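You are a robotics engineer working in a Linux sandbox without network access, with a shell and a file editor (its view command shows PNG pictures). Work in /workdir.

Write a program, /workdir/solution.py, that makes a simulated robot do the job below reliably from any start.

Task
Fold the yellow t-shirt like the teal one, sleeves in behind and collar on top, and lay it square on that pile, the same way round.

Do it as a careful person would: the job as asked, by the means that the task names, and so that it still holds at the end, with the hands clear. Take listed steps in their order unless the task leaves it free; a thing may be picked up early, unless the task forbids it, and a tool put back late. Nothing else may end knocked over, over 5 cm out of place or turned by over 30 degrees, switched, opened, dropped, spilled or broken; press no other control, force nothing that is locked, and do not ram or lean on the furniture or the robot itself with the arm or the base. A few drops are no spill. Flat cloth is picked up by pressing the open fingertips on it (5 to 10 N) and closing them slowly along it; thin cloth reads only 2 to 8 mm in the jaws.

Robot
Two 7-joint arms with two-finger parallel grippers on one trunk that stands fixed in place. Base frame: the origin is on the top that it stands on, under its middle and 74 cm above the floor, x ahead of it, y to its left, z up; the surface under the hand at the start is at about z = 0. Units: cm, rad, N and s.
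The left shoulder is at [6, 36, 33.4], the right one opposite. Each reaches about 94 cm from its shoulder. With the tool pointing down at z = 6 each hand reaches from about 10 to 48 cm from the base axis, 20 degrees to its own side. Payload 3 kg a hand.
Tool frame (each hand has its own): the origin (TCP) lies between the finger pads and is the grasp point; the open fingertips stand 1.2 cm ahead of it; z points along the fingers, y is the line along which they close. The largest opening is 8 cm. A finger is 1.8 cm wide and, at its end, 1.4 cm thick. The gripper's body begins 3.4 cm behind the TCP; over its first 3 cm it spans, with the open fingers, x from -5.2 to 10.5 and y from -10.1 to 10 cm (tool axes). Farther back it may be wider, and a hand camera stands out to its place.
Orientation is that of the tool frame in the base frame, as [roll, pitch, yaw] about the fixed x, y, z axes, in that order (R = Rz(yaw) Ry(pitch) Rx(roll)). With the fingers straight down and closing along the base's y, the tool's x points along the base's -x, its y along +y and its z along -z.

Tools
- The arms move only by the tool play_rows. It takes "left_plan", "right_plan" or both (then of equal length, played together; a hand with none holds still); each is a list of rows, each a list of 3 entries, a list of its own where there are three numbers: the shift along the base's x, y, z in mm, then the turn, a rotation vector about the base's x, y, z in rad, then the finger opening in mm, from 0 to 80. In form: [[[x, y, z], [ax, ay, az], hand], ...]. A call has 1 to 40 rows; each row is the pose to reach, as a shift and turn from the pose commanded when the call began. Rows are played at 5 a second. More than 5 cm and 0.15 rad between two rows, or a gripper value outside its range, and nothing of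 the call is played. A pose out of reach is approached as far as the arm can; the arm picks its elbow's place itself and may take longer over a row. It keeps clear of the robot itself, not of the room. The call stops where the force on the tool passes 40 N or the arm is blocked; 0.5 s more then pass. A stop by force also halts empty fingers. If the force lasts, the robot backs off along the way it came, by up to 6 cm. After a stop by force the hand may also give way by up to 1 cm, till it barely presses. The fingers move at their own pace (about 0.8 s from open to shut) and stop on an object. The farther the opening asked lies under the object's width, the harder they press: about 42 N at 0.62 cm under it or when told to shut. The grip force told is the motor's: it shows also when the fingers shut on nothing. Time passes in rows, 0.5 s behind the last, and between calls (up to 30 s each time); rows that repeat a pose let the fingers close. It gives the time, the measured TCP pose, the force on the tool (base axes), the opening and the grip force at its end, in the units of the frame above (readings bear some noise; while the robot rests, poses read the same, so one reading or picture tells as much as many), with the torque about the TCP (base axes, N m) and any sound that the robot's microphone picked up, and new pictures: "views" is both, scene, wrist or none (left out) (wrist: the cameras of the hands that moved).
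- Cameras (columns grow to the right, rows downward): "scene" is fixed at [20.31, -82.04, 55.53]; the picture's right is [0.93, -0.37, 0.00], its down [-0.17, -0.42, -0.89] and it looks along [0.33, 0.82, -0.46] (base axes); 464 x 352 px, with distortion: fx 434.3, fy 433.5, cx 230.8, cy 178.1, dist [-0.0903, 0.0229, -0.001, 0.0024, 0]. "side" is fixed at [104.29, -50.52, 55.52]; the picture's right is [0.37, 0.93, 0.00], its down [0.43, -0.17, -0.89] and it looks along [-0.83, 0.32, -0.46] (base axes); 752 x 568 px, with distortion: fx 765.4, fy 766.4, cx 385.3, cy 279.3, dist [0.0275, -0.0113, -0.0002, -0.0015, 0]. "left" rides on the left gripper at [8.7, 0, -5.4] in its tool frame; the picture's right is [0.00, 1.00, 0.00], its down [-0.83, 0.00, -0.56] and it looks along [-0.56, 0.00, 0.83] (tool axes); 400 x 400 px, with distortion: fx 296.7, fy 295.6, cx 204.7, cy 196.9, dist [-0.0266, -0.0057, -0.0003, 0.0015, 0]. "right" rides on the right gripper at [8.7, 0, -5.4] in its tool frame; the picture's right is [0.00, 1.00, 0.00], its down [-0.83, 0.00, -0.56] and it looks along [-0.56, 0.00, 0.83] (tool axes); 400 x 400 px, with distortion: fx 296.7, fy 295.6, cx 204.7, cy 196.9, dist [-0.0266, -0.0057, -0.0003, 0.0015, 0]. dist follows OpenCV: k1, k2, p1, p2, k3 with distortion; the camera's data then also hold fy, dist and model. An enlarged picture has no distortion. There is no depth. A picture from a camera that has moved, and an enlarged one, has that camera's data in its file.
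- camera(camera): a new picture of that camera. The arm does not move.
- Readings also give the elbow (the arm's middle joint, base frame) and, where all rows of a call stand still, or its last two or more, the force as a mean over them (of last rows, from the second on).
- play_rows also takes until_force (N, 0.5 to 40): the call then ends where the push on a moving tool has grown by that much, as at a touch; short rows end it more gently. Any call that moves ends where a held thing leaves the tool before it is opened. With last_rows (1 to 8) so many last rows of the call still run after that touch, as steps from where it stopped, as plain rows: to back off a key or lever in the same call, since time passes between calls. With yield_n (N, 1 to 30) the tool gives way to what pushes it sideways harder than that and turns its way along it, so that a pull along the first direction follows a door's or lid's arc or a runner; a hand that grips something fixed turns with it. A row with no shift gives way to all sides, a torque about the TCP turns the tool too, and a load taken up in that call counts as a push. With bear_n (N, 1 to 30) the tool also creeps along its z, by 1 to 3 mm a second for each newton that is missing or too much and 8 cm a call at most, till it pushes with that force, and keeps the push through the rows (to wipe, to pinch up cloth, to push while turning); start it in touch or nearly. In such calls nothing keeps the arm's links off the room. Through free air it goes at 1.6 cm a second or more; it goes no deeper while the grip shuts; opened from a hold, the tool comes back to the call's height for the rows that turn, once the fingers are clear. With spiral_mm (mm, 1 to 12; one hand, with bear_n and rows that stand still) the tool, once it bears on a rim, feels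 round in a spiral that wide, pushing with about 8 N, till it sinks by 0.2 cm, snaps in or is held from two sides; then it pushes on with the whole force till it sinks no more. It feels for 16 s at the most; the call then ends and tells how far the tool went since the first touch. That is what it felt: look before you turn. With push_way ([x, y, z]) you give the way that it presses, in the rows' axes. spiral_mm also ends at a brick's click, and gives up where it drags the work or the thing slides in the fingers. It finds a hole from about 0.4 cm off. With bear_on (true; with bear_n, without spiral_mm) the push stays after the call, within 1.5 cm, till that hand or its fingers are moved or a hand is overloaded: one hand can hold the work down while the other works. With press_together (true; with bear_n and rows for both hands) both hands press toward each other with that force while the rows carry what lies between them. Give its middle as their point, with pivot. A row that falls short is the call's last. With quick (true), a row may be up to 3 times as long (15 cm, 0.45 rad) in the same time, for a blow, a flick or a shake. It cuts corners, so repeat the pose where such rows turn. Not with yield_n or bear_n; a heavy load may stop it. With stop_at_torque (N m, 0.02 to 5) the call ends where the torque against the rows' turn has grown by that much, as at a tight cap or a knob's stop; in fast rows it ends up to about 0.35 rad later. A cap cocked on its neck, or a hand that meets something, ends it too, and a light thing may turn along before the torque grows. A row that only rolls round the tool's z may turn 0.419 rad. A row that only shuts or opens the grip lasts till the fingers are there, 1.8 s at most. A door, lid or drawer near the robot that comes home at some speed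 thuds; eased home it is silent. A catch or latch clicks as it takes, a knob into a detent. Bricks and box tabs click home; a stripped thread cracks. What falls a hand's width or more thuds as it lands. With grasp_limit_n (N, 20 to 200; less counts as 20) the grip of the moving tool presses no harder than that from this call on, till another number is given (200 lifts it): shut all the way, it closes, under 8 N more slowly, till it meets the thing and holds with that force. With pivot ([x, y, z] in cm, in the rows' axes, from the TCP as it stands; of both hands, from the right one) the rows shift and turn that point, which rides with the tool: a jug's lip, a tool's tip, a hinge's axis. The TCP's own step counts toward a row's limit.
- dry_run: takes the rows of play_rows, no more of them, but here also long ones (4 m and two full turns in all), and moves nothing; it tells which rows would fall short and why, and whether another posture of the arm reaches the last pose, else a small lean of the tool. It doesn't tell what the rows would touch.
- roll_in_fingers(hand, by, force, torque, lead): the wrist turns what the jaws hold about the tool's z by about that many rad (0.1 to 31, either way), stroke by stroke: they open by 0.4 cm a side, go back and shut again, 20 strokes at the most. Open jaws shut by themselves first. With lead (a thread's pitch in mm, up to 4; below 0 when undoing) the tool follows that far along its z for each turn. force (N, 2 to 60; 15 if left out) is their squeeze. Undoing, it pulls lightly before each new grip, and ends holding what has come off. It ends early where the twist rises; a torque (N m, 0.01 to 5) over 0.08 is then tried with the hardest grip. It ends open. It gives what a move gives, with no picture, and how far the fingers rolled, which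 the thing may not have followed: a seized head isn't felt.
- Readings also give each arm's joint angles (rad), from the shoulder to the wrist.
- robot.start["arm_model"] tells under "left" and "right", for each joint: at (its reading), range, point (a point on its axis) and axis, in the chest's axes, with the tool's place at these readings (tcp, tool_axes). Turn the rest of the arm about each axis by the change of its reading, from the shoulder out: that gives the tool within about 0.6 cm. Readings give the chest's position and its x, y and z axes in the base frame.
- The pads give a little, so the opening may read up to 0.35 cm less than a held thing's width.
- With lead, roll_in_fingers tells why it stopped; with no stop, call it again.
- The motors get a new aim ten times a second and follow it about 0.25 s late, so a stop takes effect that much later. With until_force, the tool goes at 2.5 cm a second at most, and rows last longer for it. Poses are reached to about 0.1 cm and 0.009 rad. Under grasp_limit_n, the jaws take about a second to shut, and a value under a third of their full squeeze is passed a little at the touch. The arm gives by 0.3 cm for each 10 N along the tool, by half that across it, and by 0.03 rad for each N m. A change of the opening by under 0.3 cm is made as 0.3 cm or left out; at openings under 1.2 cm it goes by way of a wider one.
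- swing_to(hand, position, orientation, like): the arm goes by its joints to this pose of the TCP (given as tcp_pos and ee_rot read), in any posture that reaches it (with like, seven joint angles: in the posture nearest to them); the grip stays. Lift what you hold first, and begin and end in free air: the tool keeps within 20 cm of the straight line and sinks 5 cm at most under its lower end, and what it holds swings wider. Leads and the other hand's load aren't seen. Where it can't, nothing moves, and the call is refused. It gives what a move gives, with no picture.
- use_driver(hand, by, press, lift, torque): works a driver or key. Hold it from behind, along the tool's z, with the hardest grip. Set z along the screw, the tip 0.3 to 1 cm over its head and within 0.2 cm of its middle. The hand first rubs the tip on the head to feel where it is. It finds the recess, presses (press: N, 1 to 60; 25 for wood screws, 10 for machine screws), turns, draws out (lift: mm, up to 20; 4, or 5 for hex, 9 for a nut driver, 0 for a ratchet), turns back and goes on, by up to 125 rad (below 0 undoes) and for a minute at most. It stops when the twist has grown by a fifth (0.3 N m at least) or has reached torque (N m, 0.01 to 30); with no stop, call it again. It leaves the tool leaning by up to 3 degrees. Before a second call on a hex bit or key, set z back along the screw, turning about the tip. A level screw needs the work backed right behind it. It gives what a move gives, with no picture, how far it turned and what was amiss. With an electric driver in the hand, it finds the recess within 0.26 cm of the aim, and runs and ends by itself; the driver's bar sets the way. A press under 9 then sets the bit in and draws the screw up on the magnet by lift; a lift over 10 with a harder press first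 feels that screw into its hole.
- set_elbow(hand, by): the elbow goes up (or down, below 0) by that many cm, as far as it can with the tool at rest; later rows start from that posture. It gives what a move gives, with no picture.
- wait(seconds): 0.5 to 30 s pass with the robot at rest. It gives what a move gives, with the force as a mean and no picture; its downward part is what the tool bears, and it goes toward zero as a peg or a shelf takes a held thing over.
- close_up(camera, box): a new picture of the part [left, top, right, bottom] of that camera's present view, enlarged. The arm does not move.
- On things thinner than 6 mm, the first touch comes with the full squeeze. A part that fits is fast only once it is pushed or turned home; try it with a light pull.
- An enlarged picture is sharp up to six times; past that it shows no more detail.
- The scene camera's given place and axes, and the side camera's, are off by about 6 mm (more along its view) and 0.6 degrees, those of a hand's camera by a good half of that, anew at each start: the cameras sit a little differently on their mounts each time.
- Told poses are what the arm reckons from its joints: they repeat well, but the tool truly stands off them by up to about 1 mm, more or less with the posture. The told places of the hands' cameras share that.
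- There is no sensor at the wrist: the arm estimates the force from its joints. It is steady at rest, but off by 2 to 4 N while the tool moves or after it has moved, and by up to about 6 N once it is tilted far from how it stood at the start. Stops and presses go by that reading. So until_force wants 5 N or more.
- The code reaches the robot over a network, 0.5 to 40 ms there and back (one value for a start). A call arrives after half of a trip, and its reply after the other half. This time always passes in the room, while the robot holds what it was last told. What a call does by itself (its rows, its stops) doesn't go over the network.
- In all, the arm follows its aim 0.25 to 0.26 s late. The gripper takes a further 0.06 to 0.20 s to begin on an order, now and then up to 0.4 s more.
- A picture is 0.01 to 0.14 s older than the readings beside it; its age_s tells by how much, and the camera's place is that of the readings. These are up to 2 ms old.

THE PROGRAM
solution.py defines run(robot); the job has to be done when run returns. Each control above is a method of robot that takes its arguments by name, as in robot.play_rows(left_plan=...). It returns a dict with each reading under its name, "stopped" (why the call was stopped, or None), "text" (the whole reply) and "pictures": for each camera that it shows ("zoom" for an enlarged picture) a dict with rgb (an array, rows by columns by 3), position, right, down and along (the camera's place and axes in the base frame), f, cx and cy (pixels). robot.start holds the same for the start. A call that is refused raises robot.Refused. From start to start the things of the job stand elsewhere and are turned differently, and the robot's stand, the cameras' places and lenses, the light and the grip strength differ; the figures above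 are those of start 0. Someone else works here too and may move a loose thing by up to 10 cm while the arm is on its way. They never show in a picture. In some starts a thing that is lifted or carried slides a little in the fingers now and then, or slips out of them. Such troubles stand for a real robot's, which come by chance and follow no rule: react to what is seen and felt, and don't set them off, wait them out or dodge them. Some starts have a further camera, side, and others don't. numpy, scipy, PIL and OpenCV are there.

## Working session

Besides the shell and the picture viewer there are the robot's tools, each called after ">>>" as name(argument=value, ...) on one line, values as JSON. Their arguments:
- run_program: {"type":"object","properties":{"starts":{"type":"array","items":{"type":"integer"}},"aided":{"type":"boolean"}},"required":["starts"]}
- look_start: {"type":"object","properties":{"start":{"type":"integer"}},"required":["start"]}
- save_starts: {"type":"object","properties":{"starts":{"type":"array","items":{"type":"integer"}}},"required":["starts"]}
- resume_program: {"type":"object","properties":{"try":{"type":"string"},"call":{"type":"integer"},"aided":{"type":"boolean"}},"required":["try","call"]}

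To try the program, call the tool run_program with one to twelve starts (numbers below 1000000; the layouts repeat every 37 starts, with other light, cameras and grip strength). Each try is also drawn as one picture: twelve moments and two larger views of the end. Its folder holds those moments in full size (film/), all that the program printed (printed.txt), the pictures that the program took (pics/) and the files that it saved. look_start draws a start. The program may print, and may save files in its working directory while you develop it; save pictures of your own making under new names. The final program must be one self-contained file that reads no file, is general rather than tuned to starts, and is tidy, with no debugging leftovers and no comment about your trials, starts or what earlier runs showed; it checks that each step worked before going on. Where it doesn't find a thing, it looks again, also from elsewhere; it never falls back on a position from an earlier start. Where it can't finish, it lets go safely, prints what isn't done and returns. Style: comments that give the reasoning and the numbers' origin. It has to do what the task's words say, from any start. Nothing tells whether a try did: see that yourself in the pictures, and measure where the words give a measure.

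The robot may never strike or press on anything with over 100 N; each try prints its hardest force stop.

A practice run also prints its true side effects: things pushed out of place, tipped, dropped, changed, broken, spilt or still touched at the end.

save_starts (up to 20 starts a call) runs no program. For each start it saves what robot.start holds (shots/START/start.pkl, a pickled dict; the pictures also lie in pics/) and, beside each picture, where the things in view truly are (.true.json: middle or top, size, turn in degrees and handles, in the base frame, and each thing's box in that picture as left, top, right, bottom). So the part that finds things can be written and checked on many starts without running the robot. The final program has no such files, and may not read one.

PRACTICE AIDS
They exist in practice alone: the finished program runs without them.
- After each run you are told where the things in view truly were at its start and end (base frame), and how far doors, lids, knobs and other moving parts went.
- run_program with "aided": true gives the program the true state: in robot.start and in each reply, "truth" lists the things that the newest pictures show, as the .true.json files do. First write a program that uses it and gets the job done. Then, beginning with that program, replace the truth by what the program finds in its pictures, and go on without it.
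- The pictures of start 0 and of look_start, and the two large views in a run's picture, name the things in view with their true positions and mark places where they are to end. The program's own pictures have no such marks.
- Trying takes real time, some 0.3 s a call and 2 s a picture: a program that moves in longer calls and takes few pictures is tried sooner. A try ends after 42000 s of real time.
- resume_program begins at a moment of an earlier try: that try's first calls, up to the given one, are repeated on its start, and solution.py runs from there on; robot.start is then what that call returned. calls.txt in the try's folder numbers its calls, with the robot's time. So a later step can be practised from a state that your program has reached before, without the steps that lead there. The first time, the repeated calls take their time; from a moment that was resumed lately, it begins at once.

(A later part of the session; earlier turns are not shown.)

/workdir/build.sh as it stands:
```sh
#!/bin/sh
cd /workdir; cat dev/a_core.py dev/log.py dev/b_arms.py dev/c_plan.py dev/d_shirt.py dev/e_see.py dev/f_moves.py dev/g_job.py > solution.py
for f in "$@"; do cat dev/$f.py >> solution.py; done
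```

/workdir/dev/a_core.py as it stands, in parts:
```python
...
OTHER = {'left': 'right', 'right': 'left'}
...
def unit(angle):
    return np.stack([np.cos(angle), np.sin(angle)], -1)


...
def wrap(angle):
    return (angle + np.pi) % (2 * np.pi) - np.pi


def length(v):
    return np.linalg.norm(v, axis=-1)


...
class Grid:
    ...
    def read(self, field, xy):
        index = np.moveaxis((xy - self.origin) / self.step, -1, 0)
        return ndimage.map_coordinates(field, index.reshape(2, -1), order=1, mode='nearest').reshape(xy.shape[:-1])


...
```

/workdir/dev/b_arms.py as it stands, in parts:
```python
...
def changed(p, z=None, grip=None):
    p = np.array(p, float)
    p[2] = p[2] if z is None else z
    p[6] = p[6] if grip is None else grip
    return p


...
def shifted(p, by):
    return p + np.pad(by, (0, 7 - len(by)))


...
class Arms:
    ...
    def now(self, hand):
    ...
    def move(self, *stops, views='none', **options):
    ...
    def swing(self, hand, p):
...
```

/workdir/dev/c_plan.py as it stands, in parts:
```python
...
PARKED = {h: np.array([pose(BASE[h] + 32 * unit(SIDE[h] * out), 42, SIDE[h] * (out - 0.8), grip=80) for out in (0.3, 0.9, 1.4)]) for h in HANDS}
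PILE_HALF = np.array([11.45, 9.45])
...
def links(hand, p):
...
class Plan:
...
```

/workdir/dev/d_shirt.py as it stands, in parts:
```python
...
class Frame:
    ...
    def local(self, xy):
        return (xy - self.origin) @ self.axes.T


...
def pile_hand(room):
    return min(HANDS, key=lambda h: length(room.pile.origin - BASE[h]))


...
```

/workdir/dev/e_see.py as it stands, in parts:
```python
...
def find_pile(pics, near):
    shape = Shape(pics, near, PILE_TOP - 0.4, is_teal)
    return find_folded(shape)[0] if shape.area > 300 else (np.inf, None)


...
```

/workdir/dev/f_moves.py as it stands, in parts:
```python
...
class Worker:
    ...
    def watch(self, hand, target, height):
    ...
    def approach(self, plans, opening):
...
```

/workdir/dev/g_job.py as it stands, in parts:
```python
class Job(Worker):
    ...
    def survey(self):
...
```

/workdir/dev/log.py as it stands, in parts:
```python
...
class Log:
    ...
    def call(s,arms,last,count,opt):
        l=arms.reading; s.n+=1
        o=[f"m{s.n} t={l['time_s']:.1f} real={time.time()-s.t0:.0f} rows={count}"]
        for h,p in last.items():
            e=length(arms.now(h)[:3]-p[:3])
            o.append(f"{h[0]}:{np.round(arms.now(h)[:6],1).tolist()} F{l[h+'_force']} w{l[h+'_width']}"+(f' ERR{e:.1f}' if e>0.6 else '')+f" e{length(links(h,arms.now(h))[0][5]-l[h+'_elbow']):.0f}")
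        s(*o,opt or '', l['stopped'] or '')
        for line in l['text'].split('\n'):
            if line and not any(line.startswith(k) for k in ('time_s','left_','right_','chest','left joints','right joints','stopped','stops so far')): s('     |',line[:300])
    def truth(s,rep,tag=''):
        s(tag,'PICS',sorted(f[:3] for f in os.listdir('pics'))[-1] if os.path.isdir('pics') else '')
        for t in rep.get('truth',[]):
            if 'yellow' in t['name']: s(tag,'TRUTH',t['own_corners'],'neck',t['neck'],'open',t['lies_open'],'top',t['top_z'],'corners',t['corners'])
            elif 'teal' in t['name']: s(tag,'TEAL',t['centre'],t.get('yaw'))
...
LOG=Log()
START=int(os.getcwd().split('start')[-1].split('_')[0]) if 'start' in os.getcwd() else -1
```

```bash
cd /workdir && cp -r dev dev_x7 && python - <<'EOF'
s=open('dev/log.py').read()
s=s.replace("""+f" e{length(links(h,arms.now(h))[0][5]-l[h+'_elbow']):.0f}")""","""+f" e{length(links(h,arms.now(h))[0][5]-l[h+'_elbow']):.0f} q{np.round(l.get(h+'_joint angles',[0]),1).tolist()}".replace(', ',','))""")
open('dev/log.py','w').write(s)
EOF
cat > dev/x8.py <<'EOF'


def push(job, by, leans, xs=(0, 2)):
    room = job.room; hand = pile_hand(room); way = np.sign(by); edge = -way * PILE_HALF[0]
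    plans = []
    for x in xs:
        for t, r in leans:
            z = 2.2 + 4 * abs(r)
            track = np.c_[room.pile([(x, y, z) for y in (edge - 3.5 * way, edge + by - 0.9 * way, edge + by - 3 * way)]), [room.pile.angle] * 3]
            plans.append(Plan(room, {hand: track}, [hand], 0.1 * x, (x, t, r), (0,), 0, [(t, r)]))
    plan, hover, stops = job.approach(plans, 80)
    LOG('PUSH', by, plan.note)
    stops = [{hand: changed(s[hand], grip=80)} for s in stops]
    job.arms.move(hover, dict(stops[0], speed=12), views='wrist')
    job.arms.move(dict(stops[1], speed=7), views='wrist')
    job.arms.move(stops[2], {hand: shifted(stops[2][hand], [0, 0, 10])})
    expect = room.pile([0, by])
    flaw, pile = find_pile(job.watch(hand, expect, 46), expect)
    LOG.truth(LOG.last, 'WATCH pile')
    LOG('pile', flaw, 'moved', room.pile.local(pile.origin), 'turned', np.degrees(wrap(pile.angle - room.pile.angle)))
    room.pile = pile


def run(robot):
    try:
        job = Job(robot); job.survey(); a = job.arms
        if START in (2, 13):
            job.swing({'left': np.array([29, 5.9, 18, -2.3, -0.2, -0.2, 0]), 'right': np.array([11.6, -14.6, 17.8, 0.9, -0.2, -0.2, 0]) + (START == 13) * np.array([3, 0, 0, 0, 0.2, 0.2, 0])})
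            l0, r0 = np.array([23.7, -1.3, 15, -2.3, -0.2, -0.2, 0]), np.array([13.7, -13, 15, 0.9, 0, 0, 0])
            if START == 13: l0[4:6] = 0
            for d in range(0, 36, 5):
                a.move({'left': shifted(l0, d * unit(-0.7)), 'right': shifted(r0, d * unit(-0.7))})
            return
        hand = pile_hand(job.room)
        job.swing({OTHER[hand]: PARKED[OTHER[hand]][0]})
        flaw, job.room.pile = find_pile(job.watch(hand, job.room.pile.origin, 46), job.room.pile.origin)
        LOG.truth(LOG.last, 'WATCH pile')
        by = 9 if START in (35, 12) else 11
        push(job, by, [(0, 0)] if START % 2 == 0 else [(0, 0), (0, -0.15), (0, -0.3)])
        push(job, -by, [(-0.5, 0)], (0,))
    except Exception:
        import traceback
        LOG('FAILED', traceback.format_exc()[-900:])
EOF
./build.sh x8
```

```text
(no output)
```

>>> run_program(starts=[2,13,0,14,18,19,35,12], aided=true)

```text
start 2: the program ran to its end; ended at 27 s after 20 calls; force stops 0; side effects: none; picture: runs/017_start2/film.png
truly, at the start (base frame, cm): yellow t-shirt middle [25.2, 30.7, 2.8], its own corners (two of the hem, then the upper outer ends) [[27.8, 24.7, 0.2], [32.8, 32.3, 0.2], [33.0, 36.4, 0.1], [21.6, 22.2, 0.1]], the middle of its top edge [20.6, 39.8, 0.2], 21% lying open; folded teal t-shirt middle [43.6, 10.8, 3.1], turned 43.0 degrees; folded white t-shirt middle [43.6, 10.7, 1.0], turned 40.0 degrees
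truly, at the end (base frame, cm): yellow t-shirt middle [25.2, 30.7, 2.8], its own corners (two of the hem, then the upper outer ends) [[27.8, 24.7, 0.2], [32.8, 32.3, 0.2], [33.0, 36.4, 0.1], [21.6, 22.2, 0.1]], the middle of its top edge [20.6, 39.8, 0.2], 21% lying open; folded teal t-shirt middle [43.6, 10.8, 3.1], turned 43.0 degrees; folded white t-shirt middle [43.6, 10.7, 1.0], turned 40.0 degrees

start 13: the program ran to its end; ended at 33 s after 22 calls; force stops 0; side effects: none; picture: runs/017_start13/film.png
truly, at the start (base frame, cm): yellow t-shirt middle [30.2, 34.6, 2.8], its own corners (two of the hem, then the upper outer ends) [[33.5, 29.0, 0.2], [37.5, 37.3, 0.2], [37.1, 41.3, 0.1], [27.7, 25.6, 0.1]], the middle of its top edge [24.4, 42.9, 0.2], 21% lying open; folded teal t-shirt middle [45.7, 11.0, 3.1], turned 49.0 degrees; folded white t-shirt middle [45.3, 10.6, 1.0], turned 47.0 degrees
truly, at the end (base frame, cm): yellow t-shirt middle [30.2, 34.6, 2.8], its own corners (two of the hem, then the upper outer ends) [[33.5, 29.0, 0.2], [37.5, 37.3, 0.2], [37.1, 41.3, 0.1], [27.7, 25.6, 0.1]], the middle of its top edge [24.4, 42.9, 0.2], 21% lying open; folded teal t-shirt middle [45.7, 11.0, 3.1], turned 49.0 degrees; folded white t-shirt middle [45.3, 10.6, 1.0], turned 47.0 degrees

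start 0: the program ran to its end; ended at 16 s after 78 calls; force stops 0; side effects: none; picture: runs/017_start0/film.png
truly, at the start (base frame, cm): yellow t-shirt middle [46.7, -24.5, 2.8], its own corners (two of the hem, then the upper outer ends) [[40.4, -26.3, 0.2], [47.5, -32.2, 0.2], [51.5, -32.9, 0.1], [38.7, -19.8, 0.1]], the middle of its top edge [56.3, -21.0, 0.2], 21% lying open; folded teal t-shirt middle [27.4, -47.6, 3.1], turned -47.0 degrees; folded white t-shirt middle [27.2, -47.6, 1.0], turned -50.0 degrees
truly, at the end (base frame, cm): yellow t-shirt middle [46.7, -24.5, 2.8], its own corners (two of the hem, then the upper outer ends) [[40.4, -26.3, 0.2], [47.5, -32.2, 0.2], [51.5, -32.9, 0.1], [38.7, -19.8, 0.1]], the middle of its top edge [56.3, -21.0, 0.2], 21% lying open; folded teal t-shirt middle [27.4, -47.6, 3.1], turned -47.0 degrees; folded white t-shirt middle [27.2, -47.6, 1.0], turned -50.0 degrees

start 14: the program ran to its end; ended at 17 s after 78 calls; force stops 0; side effects: none; picture: runs/017_start14/film.png
truly, at the start (base frame, cm): yellow t-shirt middle [44.5, -19.6, 2.8], its own corners (two of the hem, then the upper outer ends) [[38.1, -21.2, 0.2], [44.9, -27.4, 0.2], [48.9, -28.2, 0.1], [36.6, -14.6, 0.1]], the middle of its top edge [54.2, -16.5, 0.2], 20% lying open; folded teal t-shirt middle [28.8, -48.5, 3.1], turned -42.0 degrees; folded white t-shirt middle [28.5, -48.2, 1.0], turned -45.0 degrees
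truly, at the end (base frame, cm): yellow t-shirt middle [44.5, -19.6, 2.8], its own corners (two of the hem, then the upper outer ends) [[38.1, -21.2, 0.2], [44.9, -27.4, 0.2], [48.9, -28.2, 0.1], [36.6, -14.6, 0.1]], the middle of its top edge [54.2, -16.5, 0.2], 20% lying open; folded teal t-shirt middle [28.8, -48.5, 3.1], turned -42.0 degrees; folded white t-shirt middle [28.5, -48.2, 1.0], turned -45.0 degrees

start 18: the program ran to its end; ended at 14 s after 25 calls; force stops 0; side effects: none; picture: runs/017_start18/film.png
truly, at the start (base frame, cm): yellow t-shirt middle [39.7, -16.6, 2.8], its own corners (two of the hem, then the upper outer ends) [[33.2, -17.7, 0.2], [39.5, -24.3, 0.2], [43.4, -25.5, 0.1], [32.2, -11.0, 0.1]], the middle of its top edge [49.6, -14.2, 0.2], 20% lying open; folded teal t-shirt middle [25.7, -44.0, 3.1], turned -43.0 degrees; folded white t-shirt middle [25.3, -43.8, 1.0], turned -45.0 degrees
truly, at the end (base frame, cm): yellow t-shirt middle [39.7, -16.6, 2.8], its own corners (two of the hem, then the upper outer ends) [[33.2, -17.7, 0.2], [39.5, -24.3, 0.2], [43.4, -25.5, 0.1], [32.2, -11.0, 0.1]], the middle of its top edge [49.6, -14.2, 0.2], 20% lying open; folded teal t-shirt middle [25.7, -44.0, 3.1], turned -43.0 degrees; folded white t-shirt middle [25.3, -43.8, 1.0], turned -45.0 degrees

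start 19: the program ran to its end; ended at 26 s after 15 calls; force stops 0; side effects: child pile was pushed out of place; picture: runs/017_start19/film.png
truly, at the start (base frame, cm): yellow t-shirt middle [45.4, -22.0, 2.8], its own corners (two of the hem, then the upper outer ends) [[38.9, -23.0, 0.2], [45.1, -29.8, 0.2], [49.0, -31.0, 0.1], [38.0, -16.4, 0.1]], the middle of its top edge [55.3, -19.7, 0.2], 21% lying open; folded teal t-shirt middle [27.0, -46.5, 3.1], turned -45.0 degrees; folded white t-shirt middle [26.7, -46.4, 1.0], turned -47.0 degrees
truly, at the end (base frame, cm): yellow t-shirt middle [45.4, -22.0, 2.8], its own corners (two of the hem, then the upper outer ends) [[38.9, -23.0, 0.2], [45.1, -29.7, 0.2], [49.0, -31.0, 0.1], [38.0, -16.4, 0.1]], the middle of its top edge [55.3, -19.7, 0.2], 21% lying open; folded teal t-shirt middle [31.9, -36.1, 3.1], turned -31.0 degrees; folded white t-shirt middle [30.2, -37.3, 1.0], turned -30.0 degrees; leaflet middle [48.0, -24.3, -19.2], turned 45.0 degrees; leaflet middle [32.8, -9.1, -19.2], turned 45.0 degrees

start 35: the program ran to its end; ended at 26 s after 15 calls; force stops 0; side effects: child pile was pushed out of place; picture: runs/017_start35/film.png
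truly, at the start (base frame, cm): yellow t-shirt middle [38.8, -27.5, 2.8], its own corners (two of the hem, then the upper outer ends) [[32.6, -29.7, 0.2], [40.0, -35.1, 0.2], [44.1, -35.5, 0.1], [30.4, -23.4, 0.1]], the middle of its top edge [48.1, -23.3, 0.2], 20% lying open; folded teal t-shirt middle [22.8, -51.0, 3.1], turned -43.0 degrees; folded white t-shirt middle [22.4, -50.8, 1.0], turned -45.0 degrees
truly, at the end (base frame, cm): yellow t-shirt middle [38.8, -27.4, 2.8], its own corners (two of the hem, then the upper outer ends) [[32.6, -29.6, 0.2], [40.0, -35.1, 0.2], [44.1, -35.5, 0.1], [30.4, -23.3, 0.1]], the middle of its top edge [48.1, -23.3, 0.2], 20% lying open; folded teal t-shirt middle [26.5, -42.7, 3.1], turned -31.0 degrees; folded white t-shirt middle [25.1, -43.4, 1.0], turned -31.0 degrees

start 12: the program ran to its end; ended at 26 s after 15 calls; force stops 0; side effects: child pile was pushed out of place; picture: runs/017_start12/film.png
truly, at the start (base frame, cm): yellow t-shirt middle [49.7, -33.0, 2.8], its own corners (two of the hem, then the upper outer ends) [[43.6, -35.4, 0.2], [51.2, -40.6, 0.2], [55.2, -40.9, 0.1], [41.2, -29.1, 0.1]], the middle of its top edge [58.8, -28.6, 0.2], 20% lying open; folded teal t-shirt middle [28.5, -54.9, 3.1], turned -45.0 degrees; folded white t-shirt middle [28.2, -54.8, 1.0], turned -48.0 degrees
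truly, at the end (base frame, cm): yellow t-shirt middle [49.7, -33.0, 2.8], its own corners (two of the hem, then the upper outer ends) [[43.6, -35.4, 0.2], [51.2, -40.6, 0.2], [55.2, -40.9, 0.1], [41.2, -29.1, 0.1]], the middle of its top edge [58.8, -28.6, 0.2], 20% lying open; folded teal t-shirt middle [35.0, -48.5, 3.1], turned -43.0 degrees; folded white t-shirt middle [34.7, -48.3, 1.0], turned -46.0 degrees; leaflet middle [55.1, -38.4, -19.2], turned 45.0 degrees; leaflet middle [39.9, -23.2, -19.2], turned 45.0 degrees
```

```bash
cd /workdir && ls && cat build.sh && wc -l dev/*.py
```

```text
build.sh
dev
dev_x5
dev_x6
dev_x7
pics
runs
shots
solution.py
start0
tmp
#!/bin/sh
cd /workdir; cat dev/a_core.py dev/log.py dev/b_arms.py dev/c_plan.py dev/d_shirt.py dev/e_see.py dev/f_moves.py dev/g_job.py > solution.py
for f in "$@"; do cat dev/$f.py >> solution.py; done
   118 dev/a_core.py
    68 dev/air.py
   127 dev/b_arms.py
    46 dev/base0.py
   148 dev/c_plan.py
   156 dev/d_shirt.py
   164 dev/e_see.py
   142 dev/f_moves.py
   271 dev/g_job.py
    27 dev/log.py
    62 dev/x2.py
    27 dev/x3.py
   209 dev/x4.py
   189 dev/x5.py
   334 dev/x6.py
    18 dev/x7.py
    40 dev/x7a.py
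    43 dev/x8.py
  2189 total
```

```bash
cd /workdir && cat dev/a_core.py dev/log.py dev/b_arms.py
```

```text
import collections
import itertools
import re

import cv2
import numpy as np
from scipy import ndimage, optimize
from scipy.spatial.transform import Rotation

HANDS = ('left', 'right')
OTHER = {'left': 'right', 'right': 'left'}
SIDE = {'left': 1, 'right': -1}
BASE = {'left': np.array([6.0, 36.0]), 'right': np.array([6.0, -36.0])}
CAMERA_AT = np.array([8.7, 0.0, -5.4])
CAMERA_SLANT = 0.594


def unit(angle):
    return np.stack([np.cos(angle), np.sin(angle)], -1)


def bearing(v):
    return np.arctan2(v[..., 1], v[..., 0])


def wrap(angle):
    return (angle + np.pi) % (2 * np.pi) - np.pi


def length(v):
    return np.linalg.norm(v, axis=-1)


def direction(v):
    return v / (length(v)[..., None] + 1e-9)


def project(pic, points):
    d = points - np.asarray(pic['position'])
    depth = d @ np.asarray(pic['along'])
    ahead = depth > 1
    depth = np.where(ahead, depth, 1)
    x, y = d @ np.asarray(pic['right']) / depth, d @ np.asarray(pic['down']) / depth
    r2 = x * x + y * y
    k1, k2, p1, p2, k3 = pic.get('dist', np.zeros(5))
    radial = 1 + r2 * (k1 + r2 * (k2 + r2 * k3))
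    u = pic['f'] * (x * radial + 2 * p1 * x * y + p2 * (r2 + 2 * x * x)) + pic['cx']
    v = pic.get('fy', pic['f']) * (y * radial + p1 * (r2 + 2 * y * y) + 2 * p2 * x * y) + pic['cy']
    good = ahead & (r2 < 1.5)
    return np.where(good, u, -99).astype(np.float32), np.where(good, v, -99).astype(np.float32)


def hsv(rgb):
    return cv2.split(cv2.cvtColor(cv2.GaussianBlur(rgb, (0, 0), 0.8).astype(np.float32) / 255, cv2.COLOR_RGB2HSV))


def is_yellow(rgb):
    h, s, v = hsv(rgb)
    return (h > 33) & (h < 66) & (s > 0.48) & (v > 0.08)


def is_teal(rgb):
    h, s, v = hsv(rgb)
    return (h > 164) & (h < 200) & (s > 0.33) & (v > 0.12)


def is_table(rgb):
    h, s, v = hsv(rgb)
    return (h > 62) & (h < 152) & (s > 0.1) & (s < 0.5) & (v > 0.1)


class Grid:
    def __init__(self, centre, half, step):
        self.step = step
        self.origin = np.asarray(centre[:2], float) - half
        self.n = int(2 * half / step)
        self.xy = self.origin + step * np.moveaxis(np.indices((self.n, self.n)), 0, -1)

    def sample(self, pic, image, z, outside=0):
        u, v = project(pic, np.dstack([self.xy, np.full((self.n, self.n), z)]))
        return cv2.remap(image.astype(np.float32), u, v, cv2.INTER_LINEAR, borderValue=outside)

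    def read(self, field, xy):
        index = np.moveaxis((xy - self.origin) / self.step, -1, 0)
        return ndimage.map_coordinates(field, index.reshape(2, -1), order=1, mode='nearest').reshape(xy.shape[:-1])


def largest(mask):
    labels, count = ndimage.label(mask)
    if not count:
        return mask
    return labels == 1 + np.argmax(np.bincount(labels.ravel())[1:])


def find_table(pics):
    grid = Grid((25, 0), 95, 1.0)
    score = np.zeros((grid.n, grid.n))
    for pic in pics:
        rgb = pic['rgb']
        top = is_table(rgb) | is_yellow(rgb) | is_teal(rgb)
        h, s, v = hsv(rgb)
        vote = np.where(top, 1.0, np.where((s > 0.1) & (h < 45), -1.0, -0.3))
        score += grid.sample(pic, vote, 0.0)
    score = np.clip(score, -1, 1)
    seen = score != 0
    xy, score = grid.xy[seen], score[seen]
    best = (-np.inf,)
    for angle in np.radians(np.arange(0, 90)):
        ways = unit(angle + np.arange(4) * np.pi / 2)
        along = np.rint(xy @ ways.T).astype(int)
        edges = np.full(4, 30)
        for k in list(range(4)) * 3:
            inside = (np.delete(along, k, 1) <= np.delete(edges, k)).all(1)
            gain = np.cumsum(np.bincount(along[inside, k].clip(0), score[inside]))
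            edges[k] = np.argmax(gain)
        if gain.max() > best[0]:
            best = (gain.max(), ways, edges.astype(float))
    return best[1], best[2]


import os, time, json
class Log:
    def __init__(s): s.f=open('log.txt','a'); s.t0=time.time(); s.n=0
    def __call__(s,*a): print(*[np.round(x,2).tolist() if isinstance(x,(np.ndarray,float,np.floating)) else x for x in a],file=s.f,flush=True)
    def call(s,arms,last,count,opt):
        l=arms.reading; s.n+=1
        o=[f"m{s.n} t={l['time_s']:.1f} real={time.time()-s.t0:.0f} rows={count}"]
        for h,p in last.items():
            e=length(arms.now(h)[:3]-p[:3])
            o.append(f"{h[0]}:{np.round(arms.now(h)[:6],1).tolist()} F{l[h+'_force']} w{l[h+'_width']}"+(f' ERR{e:.1f}' if e>0.6 else '')+f" e{length(links(h,arms.now(h))[0][5]-l[h+'_elbow']):.0f} q{np.round(l.get(h+'_joint angles',[0]),1).tolist()}".replace(', ',','))
        s(*o,opt or '', l['stopped'] or '')
        for line in l['text'].split('\n'):
            if line and not any(line.startswith(k) for k in ('time_s','left_','right_','chest','left joints','right joints','stopped','stops so far')): s('     |',line[:300])
    def truth(s,rep,tag=''):
        s(tag,'PICS',sorted(f[:3] for f in os.listdir('pics'))[-1] if os.path.isdir('pics') else '')
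        for t in rep.get('truth',[]):
            if 'yellow' in t['name']: s(tag,'TRUTH',t['own_corners'],'neck',t['neck'],'open',t['lies_open'],'top',t['top_z'],'corners',t['corners'])
            elif 'teal' in t['name']: s(tag,'TEAL',t['centre'],t.get('yaw'))
    def shot(s,arms,tag,*cameras):
        for c in cameras:
            try: rep=arms.robot.camera(camera=c)
            except arms.robot.Refused: pass
        s.truth(rep,tag)
LOG=Log()
START=int(os.getcwd().split('start')[-1].split('_')[0]) if 'start' in os.getcwd() else -1


def pose(xy, z, yaw, lean=(0, 0), grip=0):
    return np.array([xy[0], xy[1], z, yaw, lean[0], lean[1], grip], float)


def changed(p, z=None, grip=None):
    p = np.array(p, float)
    p[2] = p[2] if z is None else z
    p[6] = p[6] if grip is None else grip
    return p


def attitude(p):
    tip = np.stack([p[..., 5], -p[..., 4], 0 * p[..., 4]], -1)
    return Rotation.from_rotvec(tip) * Rotation.from_euler('z', p[..., 3]) * Rotation.from_euler('y', np.pi)


def shifted(p, by):
    return p + np.pad(by, (0, 7 - len(by)))


def backed(p, by, grip=None):
    return changed(shifted(p, attitude(p).apply([0, 0, -by])), grip=grip)


def middle_yaw(hand, xy):
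    return bearing(xy[..., :2] - BASE[hand]) - SIDE[hand] * 0.785


def camera_pose(at, target, yaw=None):
    d = np.append(target, 0) - at
    yaw = bearing(d) if yaw is None else yaw
    p = pose(at, at[2], yaw, direction(d[:2]) * np.arctan2(length(d[:2]), -d[2]) - CAMERA_SLANT * unit(yaw), 80)
    return shifted(p, -attitude(p).apply(CAMERA_AT))


class Arms:
    def __init__(self, robot):
        self.robot = robot
        self.reading = robot.start
        self.grip = {h: 10 * min(self.width(h), 8.0) for h in HANDS}

    def width(self, hand):
        return self.reading[hand + '_width']

    def now(self, hand):
        place = np.array(self.reading[hand + '_tcp_pos'])
        turn = Rotation.from_euler('xyz', self.reading[hand + '_ee_rot'])
        z = turn.apply([0, 0, 1])
        lean = direction(z[:2]) * np.arctan2(length(z[:2]), -z[2])
        x = (Rotation.from_rotvec([-lean[1], lean[0], 0]) * turn).apply([-1, 0, 0])
        middle = middle_yaw(hand, place)
        return pose(place, place[2], middle + wrap(bearing(x) - middle), lean, self.grip[hand])

    def steps(self, stops):
        at = {h: self.now(h) for h in HANDS if any(h in stop for stop in stops)}
        steps, ends = [], []
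        for stop in stops:
            goal = {h: stop.get(h, at[h]) for h in at}
            count = max(max(5 * length(goal[h][:3] - at[h][:3]) / stop.get('speed', 23), length(goal[h][3:6] - at[h][3:6]) / 0.13) for h in at)
            for t in np.linspace(0, 1, 1 + max(1, int(np.ceil(count - 1e-6))))[1:]:
                steps.append({h: changed(at[h] + t * (goal[h] - at[h]), grip=goal[h][6]) for h in at})
            at = goal
            ends.append(len(steps) - 1)
        return steps, ends

    def plans(self, steps):
        plans = {}
        for hand in steps[0]:
            start, path = self.now(hand), np.array([step[hand] for step in steps])
            turns = (attitude(path) * attitude(start).inv()).as_rotvec()
            for before, turn in zip(turns, turns[1:]):
                other_way = turn - 2 * np.pi * direction(turn)
                if length(other_way - before) < length(turn - before):
                    turn[:] = other_way
            plans[hand + '_plan'] = [[(10 * (p - start)[:3]).tolist(), turn.tolist(), float(p[6])] for p, turn in zip(path, turns)]
        return plans

    def move(self, *stops, views='none', **options):
        steps, misses = self.steps(stops)[0], 0
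        while steps:
            turned = [max(length(step[h][3:6] - steps[0][h][3:6]) for h in step) for step in steps[:40]]
            count = int(np.argmax(np.append(turned, 9) > 2.5))
            self.reading = self.robot.play_rows(**self.plans(steps[:count]), views=views if count == len(steps) else 'none', **options)
            short = re.search(r'as far as the arm can: row (\d+)', self.reading['text'])
            done = int(short[1]) if short else count
            last, steps = steps[done - 1], steps[done:]
            self.grip.update({h: p[6] for h, p in last.items()})
            LOG.call(self, last, done, options)
            misses += bool(short)
            if self.reading['stopped'] or misses > 3 or short and max(length(self.now(h)[:3] - p[:3]) for h, p in last.items()) > 3:
                return False
            if short and steps:
                steps = self.steps(steps)[0]
        return True

    def first_miss(self, stops):
        steps, ends = self.steps(stops)
        keep = np.union1d(ends, np.linspace(0, len(steps) - 1, 40 - len(stops)).round().astype(int))
        try:
            text = self.robot.dry_run(**self.plans([steps[i] for i in keep]))['text']
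        except self.robot.Refused as why:
            LOG('   refused', why)
            return list(steps[0]), len(stops) - 1
        misses = sorted((int(row), hand) for hand, row in re.findall(r'(left|right) hand would fall short: row (\d+)', text))
        if not misses:
            return None
        row, hand = misses[0]
        LOG('   dry', hand, 'stop', int(np.searchsorted(ends, keep[row - 1])), 'of', len(stops), steps[keep[row - 1]][hand][:6].round(1), re.findall(r'\(row \d+: ([^;]*; [^;]*)', text)[:1])
        return [hand], int(np.searchsorted(ends, keep[row - 1]))

    def swing(self, hand, p):
        if length(p[:3] - self.now(hand)[:3]) < 0.5 and length(p[3:6] - self.now(hand)[3:6]) < 0.03:
            return True
        try:
            self.reading = self.robot.swing_to(hand=hand, position=p[:3].tolist(), orientation=attitude(p).as_euler('xyz').tolist(), like=posture(hand, p))
        except self.robot.Refused as why:
            LOG('   swing refused', hand, p[:6].round(1), why)
            return False
        LOG.call(self, {hand: p}, 'swing', '')
        return not self.reading['stopped']

    def picture(self, camera):
        reply = self.robot.camera(camera=camera)
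        LOG.last = reply
        return reply['pictures'][camera]
```

```bash
cd /workdir && cat dev/c_plan.py
```

```text
RADII = np.array([9, 8, 8, 7, 6.5, 6.5, 6, 6, 7, 7, 6, 5, 4, 5.3, 4, 3, 2.5], np.float32)
BODY = np.array([(x, y, -3.4) for x in (-3.2, 3.2) for y in (-10, -5, 0, 5, 10)] + [(10.5, 0, -4)])
TWISTS = (0, -0.5, 0.5, -1.0, 1.0, -1.57, 1.57)
PINCH_LEANS = ((0, 0), (0.25, 0), (-0.3, 0), (-0.55, 0), (-0.3, -0.12))
AIR_LEANS = ((0, 0), (0, 0.3), (0, -0.3), (0, -0.55), (-0.3, 0))
PARKED = {h: np.array([pose(BASE[h] + 32 * unit(SIDE[h] * out), 42, SIDE[h] * (out - 0.8), grip=80) for out in (0.3, 0.9, 1.4)]) for h in HANDS}
PILE_HALF = np.array([11.45, 9.45])
PILE_TOP = 4.2


def tool_axes(p):
    return attitude(p.reshape(-1, 7)).as_matrix().reshape(*p.shape[:-1], 3, 3)


def links(hand, p):
    x, y, z = np.moveaxis(tool_axes(p), -1, 0)
    tcp, shoulder = p[..., :3], np.append(BASE[hand], 33.4)
    flange = tcp - 20.7 * z
    out = direction((flange - shoulder) * [1, 1, 0])
    wrist = flange - 8.8 * direction(out - z * (out * z).sum(-1, keepdims=True))
    span, way = length(wrist - shoulder)[..., None], direction(wrist - shoulder)
    along = (32.66 ** 2 - 39.28 ** 2 + span ** 2) / (2 * span)
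    up = [0, 0, 1] * (way * out).sum(-1, keepdims=True) - out * way[..., 2:]
    elbow = shoulder + along * way + np.sqrt((32.66 ** 2 - along ** 2).clip(0)) * direction(up)
    spheres = ([shoulder * [1, 1, t] + 0 * tcp for t in (0.25, 0.6, 1)]
               + [shoulder + t * (elbow - shoulder) for t in (0.33, 0.67, 1)]
               + [elbow + t * (wrist - elbow) for t in (0.25, 0.5, 0.75, 1)]
               + [flange, flange + 8 * z] + [tcp - 7 * z + t * y for t in (-6.5, 0, 6.5)] + [tcp - 6 * z + 8 * x, tcp - z])
    return np.stack(spheres, -2).astype(np.float32), span[..., 0]


def posture(hand, p):
    shoulder, elbow, wrist = links(hand, p)[0][[2, 5, 9]]
    out = bearing(wrist - shoulder)
    upper, fore = (np.arctan2(link[:2] @ unit(out), link[2]) for link in (elbow - shoulder, wrist - elbow))
    joints = [-SIDE[hand] * out, upper - 0.255, 0, fore - upper + 0.467, 0, np.pi - 0.212 - fore - p[4:6] @ unit(out), SIDE[hand] * (p[3] - out)]
    return [float(q) for q in joints]


def gaps(a, b, first=0):
    return (length(a[..., first:, None, :] - b[..., None, first:, :]) - RADII[first:, None] - RADII[first:]).min((-1, -2))


def worry(margin):
    return np.exp(-np.maximum(margin, -8) / 1.2)


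class Room:
    def __init__(self, ways, edges, pile):
        self.ways, self.edges, self.pile = ways, edges, pile

    def inside_edge(self, xy):
        return (self.edges - xy @ self.ways.T).min(-1)

    def off_pile(self, xy):
        beyond = abs(self.pile.local(xy[..., :2])) - PILE_HALF[::-1]
        return length(beyond.clip(0)) + beyond.max(-1).clip(max=0)

    def off_robot(self, xy):
        return np.minimum.reduce([length(xy) - 5.5] + [length(xy - BASE[h]) - 9 for h in HANDS])

    def free(self, xy):
        return np.minimum.reduce([self.inside_edge(xy), self.off_pile(xy), self.off_robot(xy)])

    def footing(self, xy):
        return np.maximum(self.free(xy), -self.off_pile(xy) - 1)

    def height(self, xy):
        return PILE_TOP * np.clip(0.75 - self.off_pile(xy) / 2, 0, 1)

    def spot(self, xy):
        return np.append(xy, 1.5 + PILE_TOP * (self.off_pile(xy) < 0))

    def over_pile(self, track):
        lift = PILE_TOP * np.clip(2.5 - self.off_pile(track) / 2, 0, 1) * (track[:, 2] < 12)
        return track + np.outer(lift, [0, 0, 1])

    def headroom(self, poses):
        body = poses[..., None, :3] + BODY @ np.swapaxes(tool_axes(poses), -1, -2)
        return np.minimum(body[..., 2] - 0.5, np.maximum(body[..., 2] - PILE_TOP, self.off_pile(body) - 0.5)).min(-1)

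    def arm_cost(self, hand, poses):
        spheres, span = links(hand, poses)
        margins = [span - 21, 72 - span, 10 * (2.86 - abs(poses[..., 3] - middle_yaw(hand, poses))),
                   (length(spheres[..., :2]) - RADII).min(-1) - 1.5,
                   (length(spheres[..., 10:, None, :] - spheres[..., None, :3, :]) - RADII[10:, None] - RADII[:3]).min((-1, -2)) + 0.5,
                   3 * self.headroom(poses)]
        return spheres, worry(np.array(margins)).sum(0)


def choices(hand, track, twists, first_leans, leans):
    yaw = np.unwrap(track[:, 3])[:, None] + twists
    yaw -= 2 * np.pi * np.rint((yaw - middle_yaw(hand, track)[:, None]).mean(0) / (2 * np.pi))
    leans = np.array([first_leans] + [leans] * (len(track) - 1))[:, None]
    poses = np.zeros((*yaw.shape, leans.shape[2], 7))
    poses[..., :3], poses[..., 3] = track[:, None, None, :3], yaw[..., None]
    poses[..., 4:6] = unit(poses[..., 3]) * leans[..., :1] + direction(poses[..., :2] - BASE[hand]) * leans[..., 1:]
    poses[..., :2] -= 1.2 * poses[..., 4:6]
    return poses


class Plan:
    def __init__(self, room, tracks, pinching=HANDS, cost=0.0, note=None, twists=TWISTS, twist_cost=0.15, leans=None):
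        self.moving, self.pinching, self.extra, self.note = list(tracks), list(pinching), cost, note
        self.poses, self.costs, spheres = {}, {}, {}
        for h in HANDS:
            if h in tracks:
                air = leans or AIR_LEANS
                self.poses[h] = choices(h, np.asarray(tracks[h], float), twists, leans or (PINCH_LEANS if h in pinching else air), air)
                liking = twist_cost * np.abs(twists)[:, None] + 0.2 * length(self.poses[h][..., 4:6])
            else:
                self.poses[h], liking = PARKED[h][None, :, None], 0.02 * np.arange(3)[:, None]
            spheres[h], cost = room.arm_cost(h, self.poses[h])
            if h in tracks and h in pinching:
                above = self.poses[h][0].copy()
                above[..., :3] -= 12 * tool_axes(above)[..., 2]
                cost[0] = np.maximum(cost[0], room.arm_cost(h, above)[1])
            self.costs[h] = cost + liking
        a, b = (spheres[h].reshape(len(spheres[h]), -1, 3) for h in HANDS)
        apart = np.sqrt(abs((a * a).sum(-1)[:, :, None] + (b * b).sum(-1)[:, None] - 2 * a @ b.transpose(0, 2, 1)))
        apart = apart.reshape(-1, *spheres['left'].shape[1:4], *spheres['right'].shape[1:4])
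        self.meeting = worry(((apart - RADII[:, None, None, None]).min(3) - RADII).min(-1))
        self.choose()

    def choose(self):
        total = self.meeting + self.costs['left'][..., None, None] + self.costs['right'][:, None, None]
        each = total.min((2, 4))
        overall = (each.mean(0) + each.max(0)) / 2
        twists = np.unravel_index(overall.argmin(), overall.shape)
        self.cost, self.stops = self.extra + overall.min(), []
        for k, table in enumerate(total[:, twists[0], :, twists[1]]):
            leans = np.unravel_index(table.argmin(), table.shape)
            self.stops.append({h: self.poses[h][k % len(self.poses[h]), twist, lean] for h, twist, lean in zip(HANDS, twists, leans)})

    def shun(self, hand, poses):
        for p, weight in zip(poses, (0.8, 0.25)):
            d = self.poses[hand] - p
            self.costs[hand] += weight * np.exp(-(length(d[..., :3]) / 3.5) ** 2 - (d[..., 3] / 0.5) ** 2 - (length(d[..., 4:6]) / 0.2) ** 2)
        self.choose()


def reach_cost(hand, points):
    xy = points[..., :2]
    radius = length(xy - BASE[hand])
    farthest = 10 + np.sqrt(72 ** 2 - (points[..., 2] - 12.7) ** 2)
    return worry(radius - 19) + worry(farthest - radius) + worry(length(xy) - 14) + worry(length(xy - BASE[OTHER[hand]]) - 20)
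```

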